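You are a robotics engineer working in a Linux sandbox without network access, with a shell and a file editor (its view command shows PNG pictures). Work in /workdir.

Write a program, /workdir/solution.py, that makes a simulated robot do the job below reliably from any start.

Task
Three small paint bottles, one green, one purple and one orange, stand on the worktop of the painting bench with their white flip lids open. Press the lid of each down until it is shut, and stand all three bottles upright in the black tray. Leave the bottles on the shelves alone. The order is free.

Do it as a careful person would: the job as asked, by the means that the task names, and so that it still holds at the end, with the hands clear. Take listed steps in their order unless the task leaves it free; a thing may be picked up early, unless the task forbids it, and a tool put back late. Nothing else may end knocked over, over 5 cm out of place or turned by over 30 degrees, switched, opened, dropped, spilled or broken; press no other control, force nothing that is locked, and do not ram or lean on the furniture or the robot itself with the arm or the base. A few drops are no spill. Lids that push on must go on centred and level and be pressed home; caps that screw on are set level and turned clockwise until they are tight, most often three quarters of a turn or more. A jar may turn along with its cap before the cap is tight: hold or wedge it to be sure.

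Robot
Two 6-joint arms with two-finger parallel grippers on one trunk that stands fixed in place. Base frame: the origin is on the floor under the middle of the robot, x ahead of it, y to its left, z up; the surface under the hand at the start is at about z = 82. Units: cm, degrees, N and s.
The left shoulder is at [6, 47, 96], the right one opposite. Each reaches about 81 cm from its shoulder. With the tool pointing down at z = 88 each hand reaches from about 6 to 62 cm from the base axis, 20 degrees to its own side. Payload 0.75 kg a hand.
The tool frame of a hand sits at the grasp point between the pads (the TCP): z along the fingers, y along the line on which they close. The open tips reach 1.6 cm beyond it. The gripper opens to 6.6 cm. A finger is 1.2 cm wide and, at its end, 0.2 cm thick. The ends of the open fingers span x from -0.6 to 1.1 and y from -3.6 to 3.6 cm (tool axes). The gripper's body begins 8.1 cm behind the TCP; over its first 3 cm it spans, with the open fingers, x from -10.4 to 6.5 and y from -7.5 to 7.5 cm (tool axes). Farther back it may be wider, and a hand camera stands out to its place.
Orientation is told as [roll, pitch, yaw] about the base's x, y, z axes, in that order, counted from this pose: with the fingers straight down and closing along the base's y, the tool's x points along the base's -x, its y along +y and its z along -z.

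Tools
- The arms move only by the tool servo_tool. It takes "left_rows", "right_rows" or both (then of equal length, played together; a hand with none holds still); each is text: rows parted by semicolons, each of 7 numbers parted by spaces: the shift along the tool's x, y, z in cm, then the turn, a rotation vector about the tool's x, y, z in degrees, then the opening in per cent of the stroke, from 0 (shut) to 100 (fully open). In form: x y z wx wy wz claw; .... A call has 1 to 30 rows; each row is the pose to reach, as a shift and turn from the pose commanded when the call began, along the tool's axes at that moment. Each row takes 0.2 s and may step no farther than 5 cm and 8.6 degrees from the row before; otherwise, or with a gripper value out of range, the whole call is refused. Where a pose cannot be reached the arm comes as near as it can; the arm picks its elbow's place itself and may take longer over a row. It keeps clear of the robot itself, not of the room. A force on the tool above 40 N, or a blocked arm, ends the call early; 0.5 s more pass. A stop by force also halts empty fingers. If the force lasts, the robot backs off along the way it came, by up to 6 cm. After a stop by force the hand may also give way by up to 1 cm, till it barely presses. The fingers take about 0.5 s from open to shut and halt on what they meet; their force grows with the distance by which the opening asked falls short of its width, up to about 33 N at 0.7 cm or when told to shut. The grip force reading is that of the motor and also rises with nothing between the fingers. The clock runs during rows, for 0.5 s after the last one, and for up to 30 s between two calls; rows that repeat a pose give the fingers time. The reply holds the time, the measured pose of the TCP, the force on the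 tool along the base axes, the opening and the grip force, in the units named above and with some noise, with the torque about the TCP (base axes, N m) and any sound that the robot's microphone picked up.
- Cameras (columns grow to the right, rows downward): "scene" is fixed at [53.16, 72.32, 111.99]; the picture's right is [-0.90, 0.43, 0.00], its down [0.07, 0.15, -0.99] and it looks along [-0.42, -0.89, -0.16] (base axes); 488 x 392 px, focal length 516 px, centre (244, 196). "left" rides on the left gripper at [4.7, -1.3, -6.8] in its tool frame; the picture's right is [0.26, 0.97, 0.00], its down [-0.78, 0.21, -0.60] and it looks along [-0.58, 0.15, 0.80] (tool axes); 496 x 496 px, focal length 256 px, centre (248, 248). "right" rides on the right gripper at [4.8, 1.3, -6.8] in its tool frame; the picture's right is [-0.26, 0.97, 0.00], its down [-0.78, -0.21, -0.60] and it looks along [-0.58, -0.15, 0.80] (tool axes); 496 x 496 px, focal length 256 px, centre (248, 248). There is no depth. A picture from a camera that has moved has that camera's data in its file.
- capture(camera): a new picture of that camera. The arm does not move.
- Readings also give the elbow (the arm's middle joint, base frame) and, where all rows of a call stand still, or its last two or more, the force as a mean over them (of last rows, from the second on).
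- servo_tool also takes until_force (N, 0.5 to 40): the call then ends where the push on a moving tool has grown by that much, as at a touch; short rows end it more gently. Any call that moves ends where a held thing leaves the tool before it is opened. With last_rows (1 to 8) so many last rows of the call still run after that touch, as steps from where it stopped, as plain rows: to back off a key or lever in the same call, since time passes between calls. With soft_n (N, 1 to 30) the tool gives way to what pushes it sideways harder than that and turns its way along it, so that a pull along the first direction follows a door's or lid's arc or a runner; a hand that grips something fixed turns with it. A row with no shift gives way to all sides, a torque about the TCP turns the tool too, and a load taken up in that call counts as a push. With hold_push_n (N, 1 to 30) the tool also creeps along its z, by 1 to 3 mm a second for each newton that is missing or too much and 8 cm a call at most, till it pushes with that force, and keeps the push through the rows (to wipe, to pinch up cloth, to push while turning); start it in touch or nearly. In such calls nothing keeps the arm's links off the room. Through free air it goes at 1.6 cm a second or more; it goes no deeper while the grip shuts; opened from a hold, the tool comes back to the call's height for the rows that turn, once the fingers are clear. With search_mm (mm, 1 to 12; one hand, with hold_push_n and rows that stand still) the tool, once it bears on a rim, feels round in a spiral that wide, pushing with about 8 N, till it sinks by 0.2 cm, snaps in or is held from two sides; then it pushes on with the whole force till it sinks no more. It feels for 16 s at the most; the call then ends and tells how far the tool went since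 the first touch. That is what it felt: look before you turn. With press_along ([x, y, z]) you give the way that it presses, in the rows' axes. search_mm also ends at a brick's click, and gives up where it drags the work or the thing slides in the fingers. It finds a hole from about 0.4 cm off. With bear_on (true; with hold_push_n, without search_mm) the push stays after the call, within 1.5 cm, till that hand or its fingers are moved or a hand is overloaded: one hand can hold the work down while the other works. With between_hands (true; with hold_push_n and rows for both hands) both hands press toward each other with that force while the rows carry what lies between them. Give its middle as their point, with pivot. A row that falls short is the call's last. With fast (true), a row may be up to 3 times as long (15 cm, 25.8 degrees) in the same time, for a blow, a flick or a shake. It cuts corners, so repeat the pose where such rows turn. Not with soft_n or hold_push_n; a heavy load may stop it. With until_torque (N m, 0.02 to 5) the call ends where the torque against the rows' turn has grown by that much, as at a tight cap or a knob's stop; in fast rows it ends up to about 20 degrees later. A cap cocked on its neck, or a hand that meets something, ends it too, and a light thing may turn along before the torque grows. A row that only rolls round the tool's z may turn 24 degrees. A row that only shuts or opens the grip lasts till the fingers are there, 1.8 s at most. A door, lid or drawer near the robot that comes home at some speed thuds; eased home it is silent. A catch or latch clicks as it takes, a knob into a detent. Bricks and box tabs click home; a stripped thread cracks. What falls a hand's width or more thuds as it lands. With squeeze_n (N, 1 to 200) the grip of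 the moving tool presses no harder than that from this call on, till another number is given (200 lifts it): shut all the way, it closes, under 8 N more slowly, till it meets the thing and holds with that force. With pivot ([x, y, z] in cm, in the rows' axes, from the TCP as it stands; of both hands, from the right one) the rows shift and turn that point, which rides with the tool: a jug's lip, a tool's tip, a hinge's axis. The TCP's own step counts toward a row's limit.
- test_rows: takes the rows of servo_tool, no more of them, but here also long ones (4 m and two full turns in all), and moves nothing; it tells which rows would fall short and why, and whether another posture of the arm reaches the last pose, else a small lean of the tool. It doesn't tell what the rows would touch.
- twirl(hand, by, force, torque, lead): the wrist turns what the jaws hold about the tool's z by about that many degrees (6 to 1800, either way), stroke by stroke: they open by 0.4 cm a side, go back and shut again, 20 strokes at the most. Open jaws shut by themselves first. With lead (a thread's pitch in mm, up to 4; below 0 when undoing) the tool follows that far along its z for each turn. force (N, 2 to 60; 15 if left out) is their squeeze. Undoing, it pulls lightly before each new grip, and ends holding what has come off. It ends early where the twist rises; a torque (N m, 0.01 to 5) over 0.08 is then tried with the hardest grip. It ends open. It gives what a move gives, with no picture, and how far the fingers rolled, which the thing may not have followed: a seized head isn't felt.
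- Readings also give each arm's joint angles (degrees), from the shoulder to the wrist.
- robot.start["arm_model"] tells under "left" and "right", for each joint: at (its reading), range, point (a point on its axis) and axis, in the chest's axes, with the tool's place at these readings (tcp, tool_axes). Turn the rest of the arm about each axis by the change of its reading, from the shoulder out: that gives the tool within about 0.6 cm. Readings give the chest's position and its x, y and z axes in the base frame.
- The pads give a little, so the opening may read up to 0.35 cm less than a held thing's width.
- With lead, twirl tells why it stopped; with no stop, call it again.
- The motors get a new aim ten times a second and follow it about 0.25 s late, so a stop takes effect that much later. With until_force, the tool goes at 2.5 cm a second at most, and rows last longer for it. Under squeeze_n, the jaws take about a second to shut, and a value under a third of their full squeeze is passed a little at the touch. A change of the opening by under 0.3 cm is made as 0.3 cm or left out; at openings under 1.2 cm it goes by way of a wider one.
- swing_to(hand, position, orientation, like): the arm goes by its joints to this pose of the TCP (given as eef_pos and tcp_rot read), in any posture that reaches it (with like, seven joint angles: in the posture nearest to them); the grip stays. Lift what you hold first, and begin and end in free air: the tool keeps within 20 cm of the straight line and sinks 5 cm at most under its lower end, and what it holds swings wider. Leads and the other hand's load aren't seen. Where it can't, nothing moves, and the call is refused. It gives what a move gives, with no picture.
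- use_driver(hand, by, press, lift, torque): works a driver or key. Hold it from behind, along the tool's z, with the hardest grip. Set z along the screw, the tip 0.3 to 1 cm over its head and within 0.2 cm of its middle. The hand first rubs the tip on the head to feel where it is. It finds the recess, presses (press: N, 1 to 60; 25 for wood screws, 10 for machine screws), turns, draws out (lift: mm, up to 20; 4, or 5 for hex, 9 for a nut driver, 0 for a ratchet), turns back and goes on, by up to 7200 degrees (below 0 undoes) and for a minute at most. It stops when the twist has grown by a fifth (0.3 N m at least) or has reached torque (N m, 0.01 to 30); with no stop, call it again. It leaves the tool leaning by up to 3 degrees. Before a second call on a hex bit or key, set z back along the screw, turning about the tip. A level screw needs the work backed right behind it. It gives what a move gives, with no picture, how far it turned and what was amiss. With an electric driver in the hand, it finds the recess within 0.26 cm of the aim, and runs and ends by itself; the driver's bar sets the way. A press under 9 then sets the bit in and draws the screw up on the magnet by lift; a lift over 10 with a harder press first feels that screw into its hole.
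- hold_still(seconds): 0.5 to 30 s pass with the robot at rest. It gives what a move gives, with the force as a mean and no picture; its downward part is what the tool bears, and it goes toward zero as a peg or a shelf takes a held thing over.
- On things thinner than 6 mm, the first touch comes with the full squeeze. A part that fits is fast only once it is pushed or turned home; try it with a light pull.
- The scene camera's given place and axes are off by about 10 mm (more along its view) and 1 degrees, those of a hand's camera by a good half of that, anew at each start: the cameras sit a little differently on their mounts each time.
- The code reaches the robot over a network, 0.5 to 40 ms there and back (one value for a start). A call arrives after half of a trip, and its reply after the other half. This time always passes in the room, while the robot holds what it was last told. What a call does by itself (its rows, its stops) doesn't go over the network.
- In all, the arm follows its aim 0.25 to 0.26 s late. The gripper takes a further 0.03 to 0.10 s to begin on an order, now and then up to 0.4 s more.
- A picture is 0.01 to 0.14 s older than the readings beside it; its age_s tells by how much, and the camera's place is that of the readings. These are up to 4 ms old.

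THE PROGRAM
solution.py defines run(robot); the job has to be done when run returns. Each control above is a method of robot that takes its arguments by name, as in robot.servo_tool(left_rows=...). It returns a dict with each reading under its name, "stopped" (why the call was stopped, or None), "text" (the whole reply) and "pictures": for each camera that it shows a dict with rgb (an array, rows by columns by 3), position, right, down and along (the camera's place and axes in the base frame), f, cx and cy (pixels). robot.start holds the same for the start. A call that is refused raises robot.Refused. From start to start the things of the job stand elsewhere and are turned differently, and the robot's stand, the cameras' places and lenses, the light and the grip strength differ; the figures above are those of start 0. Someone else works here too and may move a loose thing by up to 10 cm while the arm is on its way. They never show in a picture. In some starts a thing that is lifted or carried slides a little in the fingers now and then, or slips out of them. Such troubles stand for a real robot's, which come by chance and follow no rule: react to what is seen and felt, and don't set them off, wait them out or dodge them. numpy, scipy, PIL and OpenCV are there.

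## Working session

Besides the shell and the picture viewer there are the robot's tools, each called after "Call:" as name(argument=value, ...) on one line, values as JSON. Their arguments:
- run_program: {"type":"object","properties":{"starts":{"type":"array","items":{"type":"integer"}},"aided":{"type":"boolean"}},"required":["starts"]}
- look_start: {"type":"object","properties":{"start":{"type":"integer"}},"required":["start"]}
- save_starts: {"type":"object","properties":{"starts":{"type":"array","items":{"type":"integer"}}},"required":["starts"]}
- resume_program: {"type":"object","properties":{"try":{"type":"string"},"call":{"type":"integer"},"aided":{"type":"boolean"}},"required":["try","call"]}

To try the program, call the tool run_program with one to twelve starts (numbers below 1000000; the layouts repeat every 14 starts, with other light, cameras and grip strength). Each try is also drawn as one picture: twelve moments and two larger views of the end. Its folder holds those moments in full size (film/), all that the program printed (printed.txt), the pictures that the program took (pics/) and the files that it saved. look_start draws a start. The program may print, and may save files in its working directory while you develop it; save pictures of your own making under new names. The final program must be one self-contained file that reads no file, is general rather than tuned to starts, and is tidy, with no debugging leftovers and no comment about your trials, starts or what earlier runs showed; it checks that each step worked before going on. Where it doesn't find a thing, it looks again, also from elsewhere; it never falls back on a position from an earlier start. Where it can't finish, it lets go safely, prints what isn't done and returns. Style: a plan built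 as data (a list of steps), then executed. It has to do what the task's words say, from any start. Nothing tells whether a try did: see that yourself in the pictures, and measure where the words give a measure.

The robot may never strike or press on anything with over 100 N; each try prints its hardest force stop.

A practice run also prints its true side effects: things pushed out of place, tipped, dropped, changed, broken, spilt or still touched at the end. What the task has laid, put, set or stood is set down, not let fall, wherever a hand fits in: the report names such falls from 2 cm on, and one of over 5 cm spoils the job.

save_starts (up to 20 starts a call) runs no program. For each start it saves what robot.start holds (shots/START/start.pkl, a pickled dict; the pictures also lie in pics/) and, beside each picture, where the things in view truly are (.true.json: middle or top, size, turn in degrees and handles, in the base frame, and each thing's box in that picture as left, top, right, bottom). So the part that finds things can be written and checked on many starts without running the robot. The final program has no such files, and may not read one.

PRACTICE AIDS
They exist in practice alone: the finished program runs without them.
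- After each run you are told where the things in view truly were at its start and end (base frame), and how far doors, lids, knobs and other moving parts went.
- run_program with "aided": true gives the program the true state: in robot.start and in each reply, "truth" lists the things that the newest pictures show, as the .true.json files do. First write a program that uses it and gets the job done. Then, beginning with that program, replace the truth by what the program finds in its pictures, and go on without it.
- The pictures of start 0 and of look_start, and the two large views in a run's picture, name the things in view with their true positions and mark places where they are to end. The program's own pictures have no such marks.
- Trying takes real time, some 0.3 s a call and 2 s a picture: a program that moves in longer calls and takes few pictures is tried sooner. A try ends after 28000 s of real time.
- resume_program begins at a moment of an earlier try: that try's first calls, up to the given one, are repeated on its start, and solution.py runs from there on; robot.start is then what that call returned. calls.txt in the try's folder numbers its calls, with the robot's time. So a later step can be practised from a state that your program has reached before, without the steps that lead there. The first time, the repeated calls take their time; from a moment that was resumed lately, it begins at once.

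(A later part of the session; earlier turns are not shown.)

```bash
cd /workdir/runs/028_start2012; sed -n 40,175p log.txt | cut -c1-200
```

```text
  60.8       . l [32.56 24.95 93.34] [0.3, 15.1, -17.2] w 4.84 f [1.2, -0.2, 7.0]  lid 71.3 btl [30.8, 25.8, 86.5] tilt 0 h -20.0 
  61.7       . l [32.36 24.99 93.13] [0.1, 15.3, -17.6] w 4.84 f [11.1, -7.7, -2.0]  lid 71.3 btl [30.8, 25.8, 86.5] tilt 0 h -20.0 
  62.6       . l [32.31 24.96 93.15] [0.0, 15.4, -17.3] w 4.84 f [0.7, -1.1, -8.5]  lid 71.3 btl [30.8, 25.8, 86.5] tilt 0 h -20.0 
  63.5       . l [32.33 24.98 93.19] [0.0, 15.4, -17.4] w 4.84 f [0.4, -1.7, -9.3]  lid 71.3 btl [30.8, 25.8, 86.5] tilt 0 h -20.0 
  65.8       . l [32.42 25.04 93.28] [0.3, 15.2, -17.4] w 2.46 f [2.8, -1.2, -1.3]  lid 72.1 btl [30.9, 25.8, 86.6] tilt 1 h -20.0 
  68.4       . l [31.24 25.45 93.24] [0.1, -16.0, -17.6] w 2.46 f [11.0, -8.1, 3.6]  lid 40.4 btl [30.9, 25.9, 86.6] tilt 1 h -21.0 
  69.3       . l [31.23 25.45 93.24] [0.1, -16.0, -17.6] w 2.46 f [2.4, -4.5, 1.0]  lid 40.4 btl [30.9, 25.9, 86.6] tilt 1 h -21.0 
  70.8       . l [31.23 25.48 93.24] [0.1, -16.0, -17.8] w 4.84 f [3.4, -5.1, -2.4]  lid 40.4 btl [31.0, 25.9, 86.5] tilt 0 h -21.0 
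  70.8 !! INJECT knock [0.31 0.95 0.  ]
  72.1       . l [32.62 30.15 93.39] [-0.1, -15.9, -17.7] w 4.84 f [10.5, -9.3, 2.6]  btl [36.7, 33.3, 86.5] tilt 0 h 34.0 lid 40.1 btl [31.5, 27.6, 86.8] tilt 22 h -21.0 
  73.9       . l [31.22 30.68 98.04] [0.0, -15.6, -17.8] w 4.84 f [2.3, -1.4, -9.5]  btl [36.7, 33.3, 86.5] tilt 0 h 34.0 lid 40.1 btl [31.3, 31.0, 83.6] tilt 90 h -95.0 
  73.9 >> press  <orange [31.  25.4 91. ] h-17 lid41 tilt0>
  73.9    press  <orange [31.  25.4 91. ] h-17 lid41 tilt0> -> (left R(yaw-101 lean0)) 0.0s
  77.4       . l [31.6  25.31 98.75] [-0.1, 0.4, -100.7] w 6.59 f [-9.2, 9.3, -5.3]  btl [31.3, 31.0, 83.6] tilt 90 h -95.0 
  77.4    track  pic13 orange 3.0 -> None 1.2s
  77.4 !! press the orange bottle is not where it was
  77.4 !! shut_lid the orange bottle is not where it was
  77.4 >> recover 
  77.4 >> find_things 
  77.4 >> search  (orange)
  81.7    find_bottle pic14 green False -> <green [36.3 32.8 91.2] h35 lid99 tilt4> a16 e14 s0.83 0.2s
  81.7    find_bottle pic14 orange True -> <orange [31.  26.9 83.6] h-172 lid0 tilt90> a5 e2 s0.67 0.6s
  81.7 >> make_ready  orange
  81.7 >> inspect  orange
  86.1    find_bottle pic15 green False -> <green [36.4 33.3 91.1] h36 lid99 tilt4> a14 e12 s0.81 0.1s
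  86.1    track  pic15 orange 3.0 -> <orange [31.2 28.3 82.6] h171 lid13 tilt90> 1.2s
  86.1 >> stand_up  <orange [31.2 28.3 82.6] h171 lid13 tilt90>
  86.1 !! stand_up no hand can get at the orange bottle
  86.1 !! stand_up no hand can get at the orange bottle
  86.1 >> carry  <orange [31.2 28.3 82.6] h171 lid13 tilt90> 
  86.1 !! carry no hand can carry the orange bottle there
  86.1 !! carry no hand can carry the orange bottle there
  86.1 !! make_ready no hand can carry the orange bottle there
  86.1 >> recover 
  86.1 >> find_things 
  86.1 >> search  ()
  86.1 >> make_ready  purple
  86.1 >> inspect  purple
  93.5    find_bottle pic16 purple False -> <purple [ 33.3 -30.6  91. ] h-120 lid99 tilt0> a9 e11 s0.95 0.2s
  93.5    track  pic16 purple 3.0 -> <purple [ 33.3 -30.6  91. ] h-120 lid99 tilt0> 1.1s
  93.5 >> shut_lid  purple
  93.5 >> fold  <purple [ 33.3 -30.6  91. ] h-120 lid99 tilt0>
  93.5    fold  <purple [ 33.3 -30.6  91. ] h-120 lid99 tilt0> -> (right ([ 0 15  0] 28.5)) 0.0s
 100.1       . r [ 33.37 -30.64  98.39] [-2.2, -11.0, -106.1] w 4.8 f [-10.5, -8.8, -5.6]  lid 100.0 btl [33.0, -30.4, 86.5] tilt 0 h -118.0 
 101.5       . r [ 33.56 -30.56  98.35] [0.1, -13.7, -119.5] w 4.8 f [-9.9, -6.3, -4.2]  lid 100.0 btl [33.0, -30.4, 86.5] tilt 0 h -118.0 
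 101.5    track  pic17 purple 3.0 -> <purple [ 32.9 -31.4  91.2] h-121 lid98 tilt0> 1.3s
 105.0       . r [ 31.12 -34.62  98.42] [0.2, 14.9, -121.1] w 4.8 f [11.6, 5.4, 3.6]  lid 100.0 btl [33.0, -30.4, 86.5] tilt 0 h -118.0 
 105.0    track  pic18 purple 3.0 -> <purple [ 32.7 -31.3  90.7] h-120 lid99 tilt0> 0.9s
 107.5       . r [ 31.48 -33.51  94.73] [0.1, 14.9, -119.7] w 4.8 f [2.0, -1.3, 7.3]  lid 100.0 btl [33.0, -30.4, 86.5] tilt 0 h -118.0 
 107.5    track  pic19 purple 1.5 -> <purple [ 32.8 -31.2  90.6] h-119 lid101 tilt0> 0.0s
 108.9       . r [ 31.72 -33.13  92.77] [0.2, 15.2, -119.4] w 4.8 f [1.6, -0.5, 7.3]  lid 100.0 btl [33.0, -30.4, 86.5] tilt 0 h -118.0 
 111.0       . r [ 31.68 -33.03  92.62] [-0.1, 15.2, -119.2] w 2.46 f [-0.9, 0.4, 1.5]  lid 99.9 btl [33.0, -30.4, 86.6] tilt 0 h -117.0 
 113.6       . r [ 32.66 -32.22  93.38] [0.3, -12.8, -119.5] w 2.46 f [-10.8, -8.7, 7.6]  lid 72.9 btl [33.2, -30.3, 86.6] tilt 1 h -118.0 
 114.5       . r [ 32.67 -32.21  93.39] [0.2, -12.9, -119.4] w 2.46 f [-5.4, -2.0, -2.9]  lid 72.8 btl [33.2, -30.3, 86.6] tilt 1 h -118.0 
 116.5       . r [ 32.66 -32.19  93.39] [0.1, -12.8, -119.4] w 4.84 f [0.2, 0.9, 0.6]  lid 72.9 btl [33.1, -30.3, 86.5] tilt 0 h -118.0 
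 118.2       . r [ 33.33 -31.14  98.22] [-0.1, -12.5, -119.1] w 4.84 f [0.1, -1.7, -9.7]  lid 72.9 btl [33.1, -30.3, 86.5] tilt 0 h -118.0 
 118.2 >> fold  <purple [ 32.8 -31.2  90.6] h-119 lid72 tilt0>
 118.2    fold  <purple [ 32.8 -31.2  90.6] h-119 lid72 tilt0> -> (right ([ 0 15  0] 30.1)) 0.0s
 119.5       . r [ 33.42 -30.16  97.83] [-0.2, -15.1, -119.2] w 4.84 f [-11.2, -8.7, -4.7]  lid 72.9 btl [33.1, -30.3, 86.5] tilt 0 h -118.0 
 119.5    track  pic20 purple 3.0 -> <purple [ 33.  -31.3  91.2] h-120 lid75 tilt0> 1.0s
 122.7    track  pic21 purple 3.0 -> <purple [ 32.8 -31.1  90.7] h-119 lid74 tilt0> 0.9s
 125.5       . r [ 31.79 -33.04  94.91] [-0.1, 14.9, -119.4] w 4.84 f [1.6, -0.7, 6.8]  lid 72.9 btl [33.1, -30.3, 86.5] tilt 0 h -118.0 
 125.5    track  pic22 purple 1.5 -> <purple [ 32.9 -31.1  90.7] h-120 lid74 tilt0> 0.1s
 126.9       . r [ 31.97 -32.52  93.05] [-0.1, 14.8, -119.3] w 4.84 f [1.3, -0.3, 8.2]  lid 72.9 btl [33.1, -30.3, 86.5] tilt 0 h -118.0 
 127.8       . r [ 32.02 -32.54  92.95] [0.0, 15.0, -119.6] w 4.84 f [-2.1, 0.4, 4.9]  lid 72.9 btl [33.1, -30.3, 86.5] tilt 0 h -118.0 
 130.0       . r [ 32.12 -32.54  92.94] [0.1, 15.2, -119.8] w 2.42 f [-2.3, 0.1, 6.5]  lid 73.1 btl [33.2, -30.3, 86.6] tilt 0 h -118.0 
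 132.5       . r [ 32.92 -31.62  93.21] [0.8, -14.1, -119.9] w 2.42 f [-9.2, -7.5, 5.4]  lid 35.0 btl [33.2, -30.3, 86.6] tilt 1 h -118.0 
 133.4       . r [ 32.91 -31.61  93.21] [0.7, -14.2, -119.9] w 2.42 f [2.0, 1.7, 1.1]  lid 34.7 btl [33.2, -30.3, 86.6] tilt 1 h -118.0 
 134.9       . r [ 32.89 -31.53  93.19] [0.6, -14.0, -120.0] w 4.84 f [5.1, 3.8, 1.9]  lid 34.8 btl [33.2, -30.3, 86.5] tilt 0 h -118.0 
 136.7       . r [ 33.39 -30.46  98.03] [0.4, -13.7, -119.8] w 4.84 f [-0.5, -0.9, -9.0]  lid 34.8 btl [33.2, -30.3, 86.5] tilt 0 h -118.0 
 136.7 >> press  <purple [ 32.9 -31.1  90.7] h-120 lid44 tilt0>
 136.7    press  <purple [ 32.9 -31.1  90.7] h-120 lid44 tilt0> -> (right R(yaw-29 lean0)) 0.0s
 140.7       . r [ 32.67 -31.6   98.6 ] [0.3, 0.0, -29.7] w 6.59 f [12.0, 6.7, 3.6]  lid 34.8 btl [33.2, -30.3, 86.5] tilt 0 h -118.0 
 140.7    track  pic23 purple 3.0 -> <purple [ 33.6 -31.1  90.9] h-122 lid31 tilt0> 1.1s
 143.8       . r [ 33.48 -31.34  96.89] [-0.5, 0.0, -29.4] w 1.36 f [0.7, 1.7, 6.3]  lid 34.8 btl [33.2, -30.3, 86.5] tilt 0 h -118.0 
 145.1       . r [ 33.49 -31.34  95.08] [-0.3, -0.1, -29.4] w 0.0 f [1.5, 1.6, 7.0]  lid 34.8 btl [33.2, -30.3, 86.5] tilt 0 h -118.0 
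 147.7       . r [ 34.08 -30.38  93.47] [0.9, -0.4, -29.3] w 0.0 f [5.3, 2.6, 19.6]  lid -0.0 btl [33.3, -30.2, 86.6] tilt 1 h -118.0 heard: click 
 149.2       . r [ 34.   -30.36  96.53] [1.2, -0.6, -29.3] w 0.0 f [-0.4, -0.2, -9.4]  lid -0.0 btl [33.2, -30.3, 86.5] tilt 0 h -118.0 
 149.2 >> put_in_tray  purple
 149.2 >> inspect_tray  purple
 153.9    find_tray pic24 -> <tray [38.7  0.6 81.2] 73 s0.00> 0.2s
 153.9    record_tray  pic24 <tray [38.7  0.6 81.2] 73 s0.00> -> None 0.0s
 153.9 >> carry  <purple [ 33.6 -31.1  90.9] h-122 lid0 tilt0> 
 153.9    carry  <purple [ 33.6 -31.1  90.9] h-122 lid0 tilt0>  -> (right R(yaw30 lean10)) 0.1s
 153.9 >> pick  right <purple [ 33.6 -31.1  90.9] h-122 lid0 tilt0> R(yaw30 lean10)
 157.9       . r [ 32.38 -31.67  95.51] [0.0, -9.9, 30.1] w 5.11 f [1.1, 0.4, 7.9]  lid -0.0 btl [33.2, -30.3, 86.5] tilt 0 h -118.0 
 157.9    track  pic25 purple 3.0 -> <purple [ 33.5 -30.5  90.9] h-122 lid-0 tilt0> 0.0s
 159.6       . r [ 32.91 -30.84  91.71] [-0.2, -10.2, 30.0] w 5.11 f [2.7, -0.9, 7.9]  lid -0.0 btl [33.2, -30.3, 86.5] tilt 0 h -118.0 
 159.6    track  pic26 purple 1.5 -> <purple [ 33.6 -30.4  90.9] h-122 lid0 tilt0> 0.0s
 161.4       . r [ 33.44 -30.6   87.79] [-0.2, -9.9, 30.0] w 5.11 f [1.3, 1.7, 7.0]  lid -0.0 btl [33.2, -30.3, 86.5] tilt 0 h -118.0 
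 162.4       . r [ 33.53 -30.44  87.65] [0.0, -9.8, 30.4] w 5.11 f [-10.9, -5.7, 1.7]  lid -0.0 btl [33.2, -30.3, 86.5] tilt 0 h -118.0 
 164.3       . r [ 33.57 -30.36  87.66] [0.1, -9.8, 30.4] w 3.08 f [-9.0, -3.5, 0.7]  lid -0.0 btl [33.2, -30.2, 86.6] tilt 0 h -118.0 
 166.1       . r [ 33.58 -30.39  91.91] [0.1, -9.7, 30.3] w 3.08 f [1.1, -1.0, -10.9]  lid -0.0 btl [33.2, -30.2, 90.9] tilt 0 h -118.0 
 166.1    load pic28 slip [0.04 0.01 0.42] match 0.98 <purple [ 33.6 -30.4  95.2] h-122 lid0 tilt1>
 171.2       . r [ 36.78 -18.32  92.06] [-0.4, -9.9, 41.1] w 3.08 f [-10.1, -10.2, -3.4]  lid -0.0 btl [36.4, -18.2, 91.0] tilt 0 h -107.0 
 171.2    load pic29 slip [-0.02  0.02  0.29] match 0.98 <purple [ 36.8 -18.3  95.3] h-112 lid0 tilt0>
 175.5       . r [ 38.07 -12.08  92.2 ] [-0.5, -10.3, 45.9] w 3.08 f [-9.6, -13.9, -2.9]  lid -0.0 btl [37.7, -12.0, 91.1] tilt 1 h -103.0 
 175.5    load pic30 slip [0.   0.02 0.6 ] match 0.98 <purple [ 38.  -12.1  95.4] h-107 lid0 tilt1>
 179.1       . r [38.66 -9.91 92.15] [-0.2, -9.9, 47.6] w 3.08 f [-12.1, -13.5, -5.2]  lid -0.0 btl [38.3, -9.8, 91.1] tilt 0 h -101.0 
 179.1    load pic31 slip [-0.06  0.    0.45] match 0.98 <purple [38.6 -9.9 95.3] h-105 lid0 tilt1>
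 182.9       . r [39.53 -6.48 92.28] [-0.1, -10.3, 50.4] w 3.08 f [-12.7, -15.0, -3.6]  lid -0.0 btl [39.2, -6.4, 91.2] tilt 0 h -98.0 
 182.9    load pic32 slip [-0.06  0.01  1.21] match 0.95 <purple [39.5 -6.5 95.5] h-103 lid0 tilt1>
 182.9    record_tray  pic32 <tray [38.9  0.9 81.7] 73 s0.00> -> None 0.0s
 182.9    sight_spot  pic32 [39.5 -6.5 82.4] -> [39.8 -6.3 82.4] 0.1s
 182.9 >> set_down  [39.8 -6.3 82.4]
 186.1       . r [39.9  -6.22 89.49] [0.5, -11.1, 50.4] w 3.08 f [2.4, 3.3, 4.9]  lid -0.0 btl [39.6, -6.2, 88.4] tilt 1 h -98.0 
 188.0       . r [39.85 -6.28 88.05] [0.0, -11.2, 50.5] w 3.08 f [0.4, -1.0, 8.2]  lid -0.0 btl [39.5, -6.2, 87.0] tilt 1 h -98.0 
 189.3       . r [39.94 -6.14 88.  ] [0.0, -11.9, 50.5] w 3.08 f [5.6, 5.0, 12.0]  lid -0.0 btl [39.6, -6.0, 86.9] tilt 0 h -98.0 
 190.2       . r [39.94 -6.11 88.01] [0.0, -11.9, 50.5] w 3.08 f [2.1, 2.4, -4.2]  lid -0.0 btl [39.6, -6.0, 86.9] tilt 0 h -98.0 
 192.6       . r [39.97 -6.13 88.03] [-0.1, -11.9, 50.5] w 5.19 f [-1.1, -2.1, 0.3]  lid -0.0 btl [39.6, -6.0, 86.9] tilt 0 h -98.0 
 194.7       . r [38.91 -7.42 96.28] [-0.1, -12.7, 50.5] w 5.19 f [-1.2, -0.4, -8.8]  lid -0.0 btl [39.6, -6.0, 86.9] tilt 0 h -98.0 
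 194.7 >> confirm  purple
 194.7 >> inspect  purple
 197.4    find_bottle pic33 green False -> <green [38.3 31.6 91. ] h28 lid99 tilt2> a13 e16 s0.86 0.2s
 197.4    find_bottle pic33 orange True -> <orange [33.6 35.  83.5] h171 lid13 tilt91> a2 e6 s0.68 0.5s
 197.4    find_bottle pic33 purple False -> <purple [39.5 -6.2 91.4] h29 lid-0 tilt1> a12 e6 s0.74 0.2s
 197.4    find_tray pic33 -> <tray [38.2  0.9 81.5] 74 s0.00> 0.2s
 197.4    track  pic33 purple 3.0 -> <purple [39.5 -6.2 91.5] h29 lid-0 tilt0> 0.0s
 197.4 >> make_ready  green
 197.4 >> inspect  green
 205.2    find_bottle pic34 green False -> <green [36.9 32.8 91.3] h37 lid99 tilt2> a12 e12 s0.85 0.1s
 205.2    find_bottle pic34 orange True -> <orange [31.3 26.6 83.3] h9 lid13 tilt85> a2 e2 s0.71 0.5s
 205.2    track  pic34 green 3.0 -> <green [36.9 32.8 91.3] h37 lid99 tilt0> 0.9s
 205.2 >> shut_lid  green
 205.2 >> fold  <green [36.9 32.8 91.3] h37 lid99 tilt0>
 205.2    fold  <green [36.9 32.8 91.3] h37 lid99 tilt0> -> (left ([ 0 15  0] 28.7)) 0.0s
 210.4       . l [36.63 32.5  98.91] [-0.2, -13.4, 36.9] w 4.95 f [-9.3, 7.2, -3.8]  lid 100.0 btl [36.7, 33.3, 86.5] tilt 0 h 34.0 lid 40.1 btl [31.3, 31.0, 83.6] tilt 90 h -95.0 
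 210.4    track  pic35 green 3.0 -> <green [36.8 33.1 91.2] h38 lid98 tilt0> 1.2s
 213.6       . l [39.64 35.19 98.76] [-0.2, 14.9, 37.9] w 4.95 f [-15.5, 2.5, -4.6]  lid 100.0 btl [36.7, 33.3, 86.5] tilt 0 h 34.0 
 213.6    track  pic36 green 3.0 -> <green [37.  33.1 91. ] h37 lid101 tilt0> 1.2s
 216.4       . l [39.2  34.79 95.14] [0.0, 14.9, 37.4] w 4.95 f [1.2, 0.6, 6.3]  lid 100.0 btl [36.7, 33.3, 86.5] tilt 0 h 34.0 
 216.4    track  pic37 green 1.5 -> <green [37.1 33.2 91.1] h37 lid100 tilt0> 0.1s
 217.7       . l [38.63 34.41 93.29] [-0.2, 15.2, 36.8] w 4.95 f [1.7, -0.8, 6.5]  lid 100.0 btl [36.7, 33.3, 86.5] tilt 0 h 34.0 lid 40.1 
 218.7       . l [38.86 34.57 93.19] [0.2, 14.9, 37.6] w 4.95 f [-12.5, 2.8, 0.2]  lid 100.0 btl [36.7, 33.3, 86.5] tilt 0 h 34.0 lid 40.1 
 220.9       . l [38.92 34.58 93.21] [0.1, 14.8, 37.4] w 2.46 f [-10.4, 2.7, -0.8]  lid 100.1 btl [36.8, 33.3, 86.6] tilt 0 h 34.0 lid 40.1 
 223.4       . l [37.98 33.84 93.5 ] [-0.7, -14.2, 37.5] w 2.46 f [12.9, -5.6, 3.9]  lid 71.0 btl [36.9, 33.2, 86.6] tilt 1 h 34.0 lid 40.1 
```

```bash
cd /workdir/dev; cat models.py
```

```text
# ---------------------------------------------------------------- the things in the pictures

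BENCH_X, BENCH_Y = (20.0, 63.0), (-62.0, 62.0)      # where things are looked for
BOTTLE_HEIGHT, BODY_RADIUS, CAP_RADIUS = 9.1, 1.6, 1.3
CAP_TOP = TABLE + BOTTLE_HEIGHT
GRASP_DEPTH = 3.2               # a bottle is carried this far under its cap's top
BODY_GRIP = 2.75                # fingers wider apart than this hold the body, not the cap
LID_OPEN = 100.0
HINGE = np.array([CAP_RADIUS, 0.0, 0.0])


def rings(*radii_and_heights, count=24):
    circle = np.array([heading(360.0 * k / count) for k in range(count)])
    return np.vstack([radius * circle + height * UP for radius, height in radii_and_heights])


def finger_parts(p, rot, width, back=5.6):
    """The two fingers from their tips to some way back, as wedges."""
    tip = np.array([[0.48, 0, TIP], [-0.48, 0, TIP], [0.48, 0.24, TIP], [-0.48, 0.24, TIP]])
    slant = np.array([[0.217, 0.0, -1], [-0.352, 0.094, -1], [0.217, 0.4, -1], [-0.352, 0.2, -1]])
    wedge = np.vstack([tip, tip + back * slant]) + [0, width / 2, 0]
    return [p + wedge * [1, side, 1] @ rot.T for side in (-1, 1)]


class Bottle:
    """A bottle's pose: the middle of its cap's top, its axes (x to the hinge, z up the bottle), its lid's angle."""

    CAP = rings((CAP_RADIUS, 0.0), (CAP_RADIUS, -1.35))
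    BODY = rings((1.2, -1.4), (1.5, -1.9), (BODY_RADIUS, -2.4), (BODY_RADIUS, -BOTTLE_HEIGHT))
    LID = rings((CAP_RADIUS, 0.0), (CAP_RADIUS, 0.8))

    def __init__(self, colour, top, axes, lid):
        self.colour, self.top, self.axes, self.lid = colour, np.array(top, float), axes, lid

    def point(self, local):
        return self.top + np.asarray(local) @ self.axes.T

    def on_lid(self, local, lid=None):
        """Where a point of the lid, given as it lies when shut, is at an angle."""
        return self.point(HINGE + (np.asarray(local) - HINGE) @ turn([0, self.lid if lid is None else lid, 0]).T)

    def parts(self):
        return [self.point(self.CAP), self.point(self.BODY), self.on_lid(self.LID)]

    def spheres(self):
        """Middles of spheres as wide as the bottle that fill it and its lid."""
        return np.vstack([self.point(grid([0], [0], np.arange(-8.0, -0.4, 1.5))), self.on_lid([0, 0, 0.4])])

    def lid_change(self, other):
        """About how many degrees this bottle's lid stands otherwise than another's, opened or turned."""
        a, b = (bottle.on_lid([0, 0, 0.4]) - bottle.top for bottle in (self, other))
        return math.degrees(np.linalg.norm(a - b) / CAP_RADIUS)

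    def stands(self):
        return self.axes[2, 2] > 0.93

    def waist(self):
        """The point of its axis by which it is carried."""
        return self.point([0, 0, -GRASP_DEPTH])

    def lowest(self):
        return np.vstack(self.parts()[:2])[:, 2].min()

    def levelled(self):
        """A bottle at rest only seems to slant, by as much as the hand is off its reading."""
        axis = self.axes[:, 2]
        if self.stands():
            return self.moved(turn(righting(axis, UP)), self.top, self.top)
        if abs(axis[2]) < 0.15:
            return self.moved(turn(righting(axis, heading(angle_of(axis)))), self.waist(), self.waist())
        return self

    def moved(self, rot, origin, new_origin):
        """This bottle turned about a point that then goes to another place."""
        return Bottle(self.colour, new_origin + rot @ (self.top - origin), rot @ self.axes, self.lid)

    def changed(self, x):
        """This bottle shifted by x[:3], turned about its own axes by x[3:6], its lid opened by x[6]."""
        return Bottle(self.colour, self.top + x[:3], self.axes @ turn(x[3:6]), self.lid + x[6])


# A pose found in a picture: how well its areas and its edges match, and the share of its head's outline that was found.
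Fit = collections.namedtuple("Fit", "bottle areas edges support")


def slide_bottle(picture, bottle, reach):
    """Slide the bottle's silhouette over the picture by up to 'reach' cm. Returns the best score and pose."""
    depth = (bottle.top - picture.position) @ picture.axes[2]
    zoom = 8.0 * max(depth, 4.0) / picture.focal
    cap, body, lid = [np.clip(picture.project(part), -200, 700) * zoom for part in bottle.parts()]
    corner = np.vstack([cap, body, lid]).min(axis=0) - 6
    size = np.int32(np.vstack([cap, body, lid]).max(axis=0) + 7 - corner)
    layers = np.zeros((3, size[1], size[0]), np.float32)
    for layer, pixels in zip((0, 1, 0), (cap, body, lid)):
        cv2.fillConvexPoly(layers[layer], np.int32(16 * cv2.convexHull(np.float32(pixels - corner))), 1.0, shift=4)
    whole = layers.max(axis=0)
    layers[1], layers[2] = whole - layers[0], cv2.dilate(whole, np.ones((9, 9))) - whole
    margin = int(8 * reach)
    to_patch = np.c_[zoom * np.eye(2), margin - corner]
    patch = cv2.warpAffine(picture.evidence(bottle.colour), to_patch, tuple(size + 2 * margin))
    scores = cv2.matchTemplate(patch, np.dstack(layers), cv2.TM_CCORR) / 64
    row, column = np.unravel_index(scores.argmax(), scores.shape)
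    pixel = picture.project(bottle.top) + (np.array([column, row]) - margin) / zoom
    return scores.max(), Bottle(bottle.colour, picture.nearest_at(pixel, bottle.top), bottle.axes, bottle.lid)


def fit_bottle(picture, score, bottle, sigma):
    """Refine a slid pose on the edges."""
    body = np.maximum(picture.pale, picture.paint[bottle.colour])
    x, found = fit_outline(picture, lambda x: bottle.changed(x).parts(), sigma,
                           [picture.pale, body, picture.pale], (7, 5, 4, 3, 3))
    fitted, (seen, hit) = bottle.changed(x), found.T
    edges = (2 * hit - seen) @ [1, 0.3, 1] * np.linalg.norm(fitted.top - picture.position) / 100
    return Fit(fitted, score, edges, (hit[0] + hit[2]) / (seen[0] + seen[2] + 3))


def dull_lid(picture, bottle):
    """How much darker than the cap the lid looks, from 0 to 1: a grey thing behind the bottle is no lid."""
    cap, _, lid = bottle.parts()
    points = np.array([0.8 * part + 0.2 * part.mean(axis=0) for part in (cap, lid)])
    cap_light, lid_light = np.percentile(sample(picture.rgb, picture.project(points))[..., 1], 80, axis=1)
    return ramp(lid_light / (cap_light + 1), 0.8, 0.65)


def best_fit(picture, guesses, reach, sigma, surprise):
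    """The best fit from the first of some guessed poses, as it is and slid, and from the most promising of them.

    'surprise' tells how far a pose is from what was expected; such a pose has to fit clearly better.
    """
    slid = [slide_bottle(picture, guesses[0], 0.25)] + [slide_bottle(picture, guess, reach) for guess in guesses]
    slid = [(score - 6 * dull_lid(picture, bottle), bottle) for score, bottle in slid]
    ranked = sorted(slid, key=lambda pair: -pair[0])
    best_of_lid = {bottle.lid: (score, bottle) for score, bottle in reversed(ranked)}
    chosen = dict.fromkeys([*slid[:2], *ranked[:3], *best_of_lid.values()])
    fits = [fit_bottle(picture, score, bottle, sigma) for score, bottle in chosen]
    return max(fits, key=lambda fit: 2 * fit.areas + fit.edges - min(surprise(fit.bottle), 2.5))


def paint_areas(picture, bottle):
    """For each colour, the square centimetres of it within a bottle's outline."""
    mask = np.zeros(picture.clear.shape, np.float32)
    cap, body, lid = bottle.parts()
    for part, value in ((body, 1.0), (cap, 0.0), (lid, 0.0)):
        cv2.fillConvexPoly(mask, np.int32(cv2.convexHull(np.float32(picture.project(part)))), value)
    pixel = np.linalg.norm(bottle.point([0, 0, -4]) - picture.position) / picture.focal
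    return {colour: (mask * picture.clear * paint).sum() * pixel ** 2 for colour, paint in picture.paint.items()}


def likely_places(picture, colour, axis, height, spacing):
    """Score every place on the bench for a bottle with this axis and its cap at this height."""
    tops = grid(np.arange(*BENCH_X, spacing), np.arange(*BENCH_Y, spacing), [height])
    tops = tops[sample(picture.white * picture.clear, picture.project(tops[:, None] - 0.3 * axis))[:, 0] > 0.3]
    if not len(tops):
        return []
    side = np.cross(picture.position - tops, axis)
    side /= np.linalg.norm(side, axis=1, keepdims=True) + 1e-6
    frames = np.stack([np.broadcast_to(-axis, side.shape), side, np.cross(axis, side)], axis=1)

    def at(image, downs, across, front):
        return sample(image, picture.project(tops[:, None] + grid(downs, across, [front]) @ frames))

    evidence, downs = picture.evidence(colour), np.arange(2.8, 8.5, 0.4)
    paint = np.sort(at(picture.paint[colour] * picture.clear, downs, [-0.9, 0, 0.9], 1.4), axis=1)[:, -5:].mean(axis=1)
    scores = (at(evidence, [0, 0.8], [-0.9, 0, 0.9], 0)[..., 0].mean(axis=1) + paint
              + at(evidence, downs[::2], [-1, 0, 1], 0)[..., 1].mean(axis=1)
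              + 3 * at(evidence, [0.5, 3, 5, 7], [-2.4, 2.4], 0)[..., 2].mean(axis=1))
    return [(scores[k], tops[k], axis) for k in np.argsort(-scores)[:40] if paint[k] > 0.15]


def find_bottle(picture, colour, lids, lying=False):
    """Search the picture for the bottle of a colour, its lid at one of the given angles. Returns a fit or None."""
    if lying:
        places = [place for angle in range(0, 360, 12)
                  for place in likely_places(picture, colour, heading(angle), TABLE + BODY_RADIUS, 0.7)]
    else:
        places = likely_places(picture, colour, UP, CAP_TOP, 0.4)
    tried = []
    for score, top, axis in sorted(places, key=lambda place: -place[0]):
        if score < 0.6 or len(tried) == 3:
            break
        if any(np.linalg.norm(top - other) < 2.5 for other in tried):
            continue
        tried.append(top)
        axes = turn([0, 0, angle_of(axis)]) @ turn([0, 90 * lying, 0])
        guesses = [Bottle(colour, top, axes @ turn([0, 0, angle]), lid)
                   for lid in lids for angle in (range(0, 360, 15) if lid else [0])]
        sigma = [1, 1, 0.6, 4 + 4 * lying, 4 + 4 * lying, 15, 3]
        fit = best_fit(picture, guesses, 1.2, sigma, lambda bottle: abs(bottle.lid - lids[0]) / 10)
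        paints = paint_areas(picture, fit.bottle)
        if fit.support > 0.6 and fit.edges > 2 and paints[colour] > 0.15 and colour == max(paints, key=paints.get):
            return fit
    return None


class Load:
    """A bottle in a hand. Its label and paint, as first seen there, show how it has slid since."""

    SLIPS_BY_BODY = (-1.0, 0, 0, 0, 0), (2.0, 0.9, 45, 4, 20)       # the middle and the reach of each kind of slip
    SLIPS_BY_CAP = (-3.8, 0, 0, 0, 0), (1.2, 0.9, 35, 25, 45)
    SHADING = 0.4                   # brightness counts less than colour: it changes as the bottle turns

    def __init__(self, hand, bottle, picture):
        waist = hand.rot.T @ (bottle.waist() - hand.p) * [1, 0, 1]
        self.first = self.pose = bottle.moved(hand.rot.T, bottle.waist(), waist)
        self.hand, self.origin = hand, bottle.waist()
        front = angle_of(self.pose.axes.T @ (hand.camera - waist))
        angles, heights = grid(np.arange(-45, 46, 7.5), np.arange(-8.8, 0.7, 0.2)).T
        radii = np.interp(heights, [-2.4, -1.9, -1.4, -1.35], [BODY_RADIUS, 1.5, 1.2, CAP_RADIUS])
        outward = np.array([heading(front + angle) for angle in angles])
        skin = self.pose.point(outward * radii[:, None] + heights[:, None] * UP)
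        self.skin = skin[sample(picture.clear, picture.project(hand.p + skin[None] @ hand.rot.T))[0] > 0.99]
        self.looks = self.tones(picture, np.zeros((1, 5)))[0]

    def slipped(self, slips):
        """The turns and the waist's new places after slips: along, across, tilt between the pads, aside, twist."""
        axis, across = self.first.axes[:, 2], np.cross([0, 1, 0], self.first.axes[:, 2])
        swings = Rotation.from_rotvec(slips[:, 2:4] @ [[0, 1, 0], across], degrees=True)
        rots = swings * Rotation.from_rotvec(slips[:, 4:] * axis, degrees=True)
        shifts = swings.apply(slips[:, :2] @ [axis, across] + 0.8 * axis) - 0.8 * axis
        return rots.as_matrix(), self.first.waist() + shifts

    def tones(self, picture, slips):
        rots, waists = self.slipped(slips)
        skins = waists[:, None] + (self.skin - self.first.waist()) @ rots.transpose(0, 2, 1)
        pixels = picture.project(self.hand.p + skins @ self.hand.rot.T)
        tones = sample(cv2.GaussianBlur(picture.tone, (0, 0), 2.0), pixels)
        tones -= (1 - self.SHADING) * tones.mean(axis=2, keepdims=True)
        tones = (tones - tones.mean(axis=1, keepdims=True)).reshape(len(slips), -1)
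        return tones / (np.linalg.norm(tones, axis=1, keepdims=True) + 1e-6)

    def is_held(self):
        return self.hand.width > 2.0

    def has_slid(self):
        return self.hand.width < BODY_GRIP or np.linalg.norm(self.pose.waist() - self.first.waist()) > 1.3

    def follow(self, picture):
        """Find how the bottle sits in the fingers now. Returns how well that matches the picture, up to 1."""
        middle, reach = np.array(self.SLIPS_BY_BODY if self.hand.width > BODY_GRIP else self.SLIPS_BY_CAP)
        random = np.random.default_rng(0)
        slips = np.vstack([np.zeros(5), middle + reach * random.uniform(-1, 1, (4000, 5))])
        for size in np.geomspace(0.25, 0.02, 7):
            slips = slips.clip(middle - reach, middle + reach)
            matches = self.tones(picture, slips) @ self.looks
            best = slips[np.argsort(np.abs(slips) @ [0.004, 0.02, 0.0005, 0.001, 0.0005] - matches)[:20]]
            slips = np.vstack([best, best.repeat(40, axis=0) + size * reach * random.normal(size=(800, 5))])
        rots, waists = self.slipped(best)
        self.pose = self.first.moved(rots[0], self.first.waist(), waists[0])
        return matches.max()

    def bottle(self, p=None, rot=None):
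        """The bottle in the base frame, with the hand where it is or at another pose."""
        return self.pose.moved(self.hand.rot if rot is None else rot, np.zeros(3), self.hand.p if p is None else p)

    def hand_pose(self, spot, rot):
        """The hand's pose that has the bottle's waist over a spot and its lowest point at the spot's height."""
        bottle = self.bottle(np.zeros(3), rot)
        return spot - [*bottle.waist()[:2], bottle.lowest()], rot


class Tray:
    """The tray's pose: the middle of its underside and its axes (x along it)."""

    LENGTH, WIDTH, HEIGHT, FLOOR = 22.0, 14.0, 2.5, 0.4

    def __init__(self, middle, axes):
        self.middle, self.axes = np.array(middle, float), axes

    def point(self, local):
        return self.middle + np.asarray(local) @ self.axes.T

    def rim(self):
        """Points all round the rim with its rounded corners, and under them round the foot."""
        half = np.array([self.LENGTH / 2, self.WIDTH / 2, 1.0])
        edge = rings((np.linalg.norm(half), 0.0), count=180).clip(-half, half)
        core = edge.clip(1 - half, half - 1)
        outward = (edge - core) / np.linalg.norm(edge - core, axis=1, keepdims=True)
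        return self.point(np.vstack([core + outward + self.HEIGHT * UP, core + 0.8 * outward]))

    def inset(self, points):
        """How far within the rim's outer edge some points lie."""
        local = np.abs((points - self.middle) @ self.axes)
        return np.minimum(self.LENGTH / 2 - local[..., 0], self.WIDTH / 2 - local[..., 1])

    def holds(self, points, margin=0.0):
        return self.inset(points) > -margin

    def levelled(self):
        return Tray([*self.middle[:2], TABLE], turn([0, 0, angle_of(self.axes[:, 0])]))

    def changed(self, x):
        return Tray(self.middle + x[:3], self.axes @ turn(x[3:]))


def fit_tray(picture, tray, needed):
    """Refine a pose on the rim's edges; None if they are not found or less than 'needed' of the rim is in view."""
    ahead = np.abs(picture.project(tray.rim()) - picture.centre).max(axis=1) < 1.8 * picture.focal
    if ahead.mean() < 0.1:
        return None
    x, found = fit_outline(picture, lambda x: [tray.changed(x).rim()[ahead]], [2, 2, 0.7, 3, 3, 6], [picture.dark],
                           (48, 32, 20, 12, 6, 4, 3), outside=1 - picture.dark)
    fitted, support = tray.changed(x), found[0, 1] / (found[0, 0] + 10)
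    in_view = sample(picture.clear, picture.project(fitted.rim()[None])).mean()
    return fitted if support > 0.6 and in_view >= needed else None


def find_tray(picture):
    """Search the picture for a dark rectangle with worktop around it."""
    xs, ys = np.arange(BENCH_X[0] - 15, BENCH_X[1] + 15, 0.5), np.arange(BENCH_Y[0] - 15, BENCH_Y[1] + 15, 0.5)
    plane = grid(xs, ys, [TABLE + 2]).reshape(len(xs), len(ys), 3)
    maps = np.dstack([picture.dark - picture.wood, picture.wood - 0.7 * picture.dark]) * picture.clear[:, :, None]
    flat = sample(maps, picture.project(plane))
    steps, guesses = np.arange(-15, 15.1, 0.5), []
    for angle in range(0, 180, 6):
        local = np.abs(grid(steps, steps, [0]) @ turn([0, 0, angle])).reshape(len(steps), len(steps), 3)
        out = np.maximum(local[..., 0] - Tray.LENGTH / 2, local[..., 1] - Tray.WIDTH / 2)
        template = np.float32(np.dstack([(out < 0) * np.where(out > -2, 1, 0.4), (out > 0) * (out < 2)]))
        scores = cv2.matchTemplate(flat, template / template.sum(), cv2.TM_CCORR)
        row, column = np.unravel_index(scores.argmax(), scores.shape)
        guesses.append((scores.max(), Tray([xs[row] + 15, ys[column] + 15, TABLE], turn([0, 0, angle]))))
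    score, tray = max(guesses, key=lambda pair: pair[0])
    return fit_tray(picture, tray, 0.62) if score > 0.35 else None
```

```bash
cd /workdir/runs/028_start2012; grep -v "       \. " log.txt | sed -n '/put_in_tray  green/,$p' | grep -n "orange" | cut -c1-170 | head -60; cat ../../dev/show.py
```

```text
3: 263.5    find_bottle pic42 orange True -> <orange [57.7 10.8 83.5] h-171 lid14 tilt89> a0 e4 s0.62 0.8s
55: 346.8 >> make_ready  orange
56: 346.8 >> inspect  orange
57: 351.1    track  pic61 orange 3.0 -> None 1.2s
58: 351.1 >> search  (orange)
59: 364.9    find_bottle pic63 orange True -> <orange [34.1 35.9 83.6] h171 lid14 tilt89> a4 e6 s0.62 0.5s
63: 388.6    find_bottle pic66 orange True -> <orange [30.8 27.2 83.6] h-8 lid13 tilt85> a3 e6 s0.70 0.7s
65: 391.6    track  pic67 orange 3.0 -> <orange [31.2 27.8 82.9] h170 lid151 tilt90> 1.4s
66: 391.6 >> stand_up  <orange [31.2 27.8 82.9] h170 lid151 tilt90>
67: 391.6    stand_up  <orange [31.2 27.8 82.9] h170 lid151 tilt90> -> (left R(yaw-100 lean29)) 0.1s
68: 391.6 >> pick  left <orange [31.2 27.8 82.9] h170 lid151 tilt90> R(yaw-100 lean29)
69: 399.0    track  pic68 orange 3.0 -> <orange [30.4 27.8 82.6] h-7 lid8 tilt90> 1.6s
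70: 404.0    track  pic69 orange 1.5 -> <orange [30.5 27.7 82.7] h-6 lid7 tilt90> 0.1s
71: 412.5    load pic71 slip [0. 0. 0.] match 1.0 <orange [30.7 28.  86.8] h-6 lid7 tilt91>
73: 428.9 >> inspect  orange
74: 436.4    track  pic72 orange 3.0 -> None 0.8s
75: 436.4 >> search  (orange)
76: 440.4    find_bottle pic73 orange True -> <orange [53.9  6.8 83.6] h-112 lid100 tilt90> a-1 e3 s0.66 1.6s
79: 451.6    find_bottle pic76 orange True -> <orange [31.6 30.1 83.7] h134 lid7 tilt83> a1 e2 s0.63 0.5s
83: 455.5    track  pic77 orange 3.0 -> None 1.6s
84: 455.5 >> search  (orange)
85: 462.0    find_bottle pic78 orange True -> <orange [53.5  6.6 83.6] h-112 lid100 tilt89> a-0 e3 s0.66 0.5s
87: 464.6    find_bottle pic79 orange True -> <orange [53.2  6.6 83.6] h-114 lid100 tilt91> a0 e2 s0.68 0.4s
91: 471.6    find_bottle pic81 orange True -> <orange [31.7 30.1 83.7] h120 lid6 tilt83> a1 e3 s0.64 0.3s
92: 474.8    track  pic82 orange 3.0 -> None 1.3s
93: 474.8 >> search  (orange)
94: 478.8    find_bottle pic83 orange True -> <orange [53.7  6.7 83.6] h-111 lid100 tilt89> a-0 e3 s0.63 0.6s
97: 484.7    find_bottle pic85 orange True -> <orange [52.2  7.4 83.6] h-111 lid100 tilt89> a-1 e3 s0.62 1.3s
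103: 508.4    find_bottle pic90 orange False -> <orange [31.3 26.  90.8] h75 lid6 tilt1> a1 e3 s0.80 0.2s
104: 508.4    find_bottle pic90 orange True -> <orange [32.  28.4 83.9] h76 lid6 tilt96> a6 e5 s0.69 0.3s
108: 512.0    find_bottle pic91 orange True -> <orange [32.4 29.3 83.8] h-25 lid100 tilt96> a0 e6 s0.79 0.6s
114: 528.1 !! inspect the orange bottle could not be made out
115: 528.1 !! make_ready the orange bottle could not be made out
118: 528.1 >> search  (orange)
122: 544.7    find_bottle pic100 orange True -> <orange [31.7 30.1 83.6] h150 lid6 tilt82> a2 e4 s0.69 0.4s
123: 544.7 >> make_ready  orange
124: 544.7 >> inspect  orange
125: 548.5    track  pic101 orange 3.0 -> None 0.9s
126: 548.5 >> search  (orange)
127: 553.2    find_bottle pic102 orange True -> <orange [53.8  6.6 83.6] h-111 lid100 tilt89> a-0 e3 s0.63 0.9s
130: 558.9    find_bottle pic104 orange True -> <orange [52.1  7.5 83.6] h-110 lid100 tilt89> a-1 e3 s0.61 0.8s
132: 566.7    find_bottle pic106 orange True -> <orange [53.9 12.8 83.4] h6 lid100 tilt93> a5 e5 s0.61 0.3s
133: 570.2    track  pic107 orange 3.0 -> None 0.8s
134: 570.2 >> search  (orange)
137: 582.9    find_bottle pic109 orange True -> <orange [32.4 29.5 83.7] h-16 lid100 tilt93> a1 e5 s0.74 0.3s
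143: 602.9    find_bottle pic113 orange False -> <orange [31.3 26.  90.8] h-0 lid-0 tilt2> a0 e4 s0.80 0.2s
144: 602.9    find_bottle pic113 orange True -> <orange [31.6 27.6 83.5] h-98 lid100 tilt102> a6 e5 s0.67 0.3s
153: 641.3 !! inspect the orange bottle could not be made out
154: 641.3 !! make_ready the orange bottle could not be made out
157: 641.3 >> search  (orange)
160: 655.1    find_bottle pic123 orange True -> <orange [31.9 29.4 83.8] h-10 lid100 tilt93> a4 e5 s0.68 0.4s
161: 665.8    find_bottle pic125 orange True -> <orange [53.1  6.7 83.7] h-108 lid100 tilt89> a-1 e2 s0.61 0.5s
167: 675.6    find_bottle pic127 orange False -> <orange [31.2 25.9 90.7] h-103 lid100 tilt2> a0 e3 s0.79 0.3s
176: 715.7 >> make_ready  orange
177: 715.7 >> inspect  orange
178: 722.0    track  pic136 orange 3.0 -> None 1.3s
179: 722.0 >> search  (orange)
182: 735.6    find_bottle pic138 orange True -> <orange [32.6 29.3 83.8] h-102 lid100 tilt93> a0 e4 s0.72 0.3s
190: 766.4    find_bottle pic143 orange True -> <orange [52.   7.4 83.7] h-111 lid100 tilt87> a-0 e4 s0.69 1.0s
197: 797.6 !! inspect the orange bottle could not be made out
import sys,pickle
sys.path.insert(0,'/workdir/dev')
from data import *
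from lib import *
# show.py RUN zoom/full n n n ...
run=sys.argv[1]; mode=sys.argv[2]; L=pickle.load(open('/workdir/runs/%s/pics.pkl'%run,'rb')); ims=[]
for n in map(int,sys.argv[3:]):
    e=L[n]; P=Picture(e['pic'],e['corr'])
    if mode=='full': M=np.array([[1.,0,0],[0,1,0]]); size=496
    else:
        fs=[f for f in e['fits'] if len(f[1])==3]
        c=P.project(fs[-1][1][0].mean(0)) if fs else np.array([248,120]); M=np.array([[2.5,0,160-2.5*c[0]],[0,2.5,190-2.5*c[1]]]); size=320
    im=cv2.warpAffine(e['pic']['rgb'],M,(size,size),flags=cv2.INTER_CUBIC)
    for name,parts in (e['fits'] if mode=='full' else fs[-1:]):
        for part,col in zip(parts,((255,0,0),(0,255,255),(0,0,255))):
            cv2.polylines(im,[np.int32(cv2.convexHull(np.float32(np.clip(P.project(part),-2000,2000)*M[0,0]+M[:,2]))*16)],True,col,1,cv2.LINE_AA,4)
    ims.append(label(im,'pic%d t=%.0f'%(n,e['t'])))
sheet(ims,cols=min(len(ims),4 if mode=='full' else 6))
```

```bash
cd /workdir/dev; python3 show.py 028_start2012 full 14 15 33 34 66 67 68 69; grep "btl" ../runs/028_start2012/log.txt | awk '$1>395 && $1<432' | cut -c1-190
```

```text
 399.0       . l [30.65 26.79 90.3 ] [-0.3, 28.8, -100.0] w 5.11 f [1.6, -1.1, 5.9]  btl [31.3, 31.0, 83.6] tilt 90 h -95.0 
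 402.1       . l [30.37 28.53 86.65] [-0.5, 29.1, -97.4] w 5.11 f [0.3, -3.1, 5.8]  btl [31.3, 31.0, 83.6] tilt 90 h -95.0 
 403.1       . l [30.51 28.68 86.56] [-0.1, 28.9, -97.3] w 5.11 f [8.7, -12.1, -5.2]  btl [31.3, 31.0, 83.6] tilt 90 h -95.0 
 404.0       . l [30.55 28.68 86.73] [-0.2, 29.1, -97.1] w 5.11 f [-0.6, 0.7, -9.8]  btl [31.3, 31.0, 83.6] tilt 90 h -95.0 
 405.7       . l [30.85 30.26 83.43] [0.1, 28.6, -96.2] w 5.07 f [-0.1, -5.4, 11.0]  lid 40.1 btl [31.3, 31.0, 83.6] tilt 90 h -95.0 
 406.6       . l [30.84 30.28 83.42] [0.1, 28.8, -96.4] w 5.07 f [3.4, -10.8, 10.1]  lid 40.1 btl [31.3, 31.0, 83.6] tilt 90 h -95.0 
 407.6       . l [30.84 30.29 83.41] [0.2, 28.8, -96.5] w 5.11 f [3.1, -11.1, 10.0]  lid 40.1 btl [31.3, 31.0, 83.6] tilt 90 h -95.0 
 408.5       . l [30.84 30.31 83.42] [0.0, 28.9, -97.0] w 5.07 f [-1.7, -5.8, 10.3]  lid 40.1 btl [31.3, 31.0, 83.6] tilt 90 h -95.0 
 410.6       . l [30.94 30.51 83.4 ] [0.2, 29.2, -97.1] w 3.08 f [4.6, -7.7, 6.2]  lid 40.1 btl [31.4, 31.1, 83.6] tilt 90 h -94.0 
 412.5       . l [30.97 30.78 87.5 ] [-0.4, 29.7, -97.2] w 3.08 f [-0.1, 0.5, -11.9]  lid 40.1 btl [31.4, 31.4, 87.7] tilt 89 h -92.0 
 418.9       . l [30.87 31.69 90.95] [1.5, -56.7, -97.7] w 3.08 f [1.9, -1.1, 5.4]  lid 40.1 btl [30.6, 31.6, 90.3] tilt 175 h -174.0 
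 419.9       . l [30.82 31.62 90.73] [1.1, -60.8, -97.2] w 3.08 f [-0.8, -2.3, 5.0]  lid 40.1 btl [30.5, 31.5, 90.1] tilt 177 h -174.0 
 421.0       . l [30.89 31.55 89.25] [1.7, -60.8, -97.6] w 3.08 f [-0.2, 1.6, 6.3]  lid 32.1 btl [30.6, 31.4, 88.7] tilt 177 h -174.0 
 422.9       . l [30.99 31.49 87.95] [1.9, -61.2, -97.7] w 3.08 f [-0.8, 1.5, 12.5]  lid -0.0 btl [30.7, 31.3, 87.4] tilt 177 h -173.0 heard: click 
 424.3       . l [31.05 31.43 87.85] [2.5, -61.5, -98.2] w 3.04 f [-7.6, 0.7, 21.1]  lid -0.0 btl [30.7, 31.2, 87.4] tilt 179 h -173.0 
 425.2       . l [31.06 31.38 87.88] [2.4, -61.6, -98.1] w 3.04 f [1.5, 3.4, 1.5]  lid -0.0 btl [30.8, 31.2, 87.4] tilt 179 h -173.0 
 426.7       . l [31.02 31.31 87.86] [2.4, -61.6, -98.2] w 5.23 f [1.9, 1.8, 0.0]  lid -0.0 btl [30.7, 31.3, 87.4] tilt 180 h -173.0 
```

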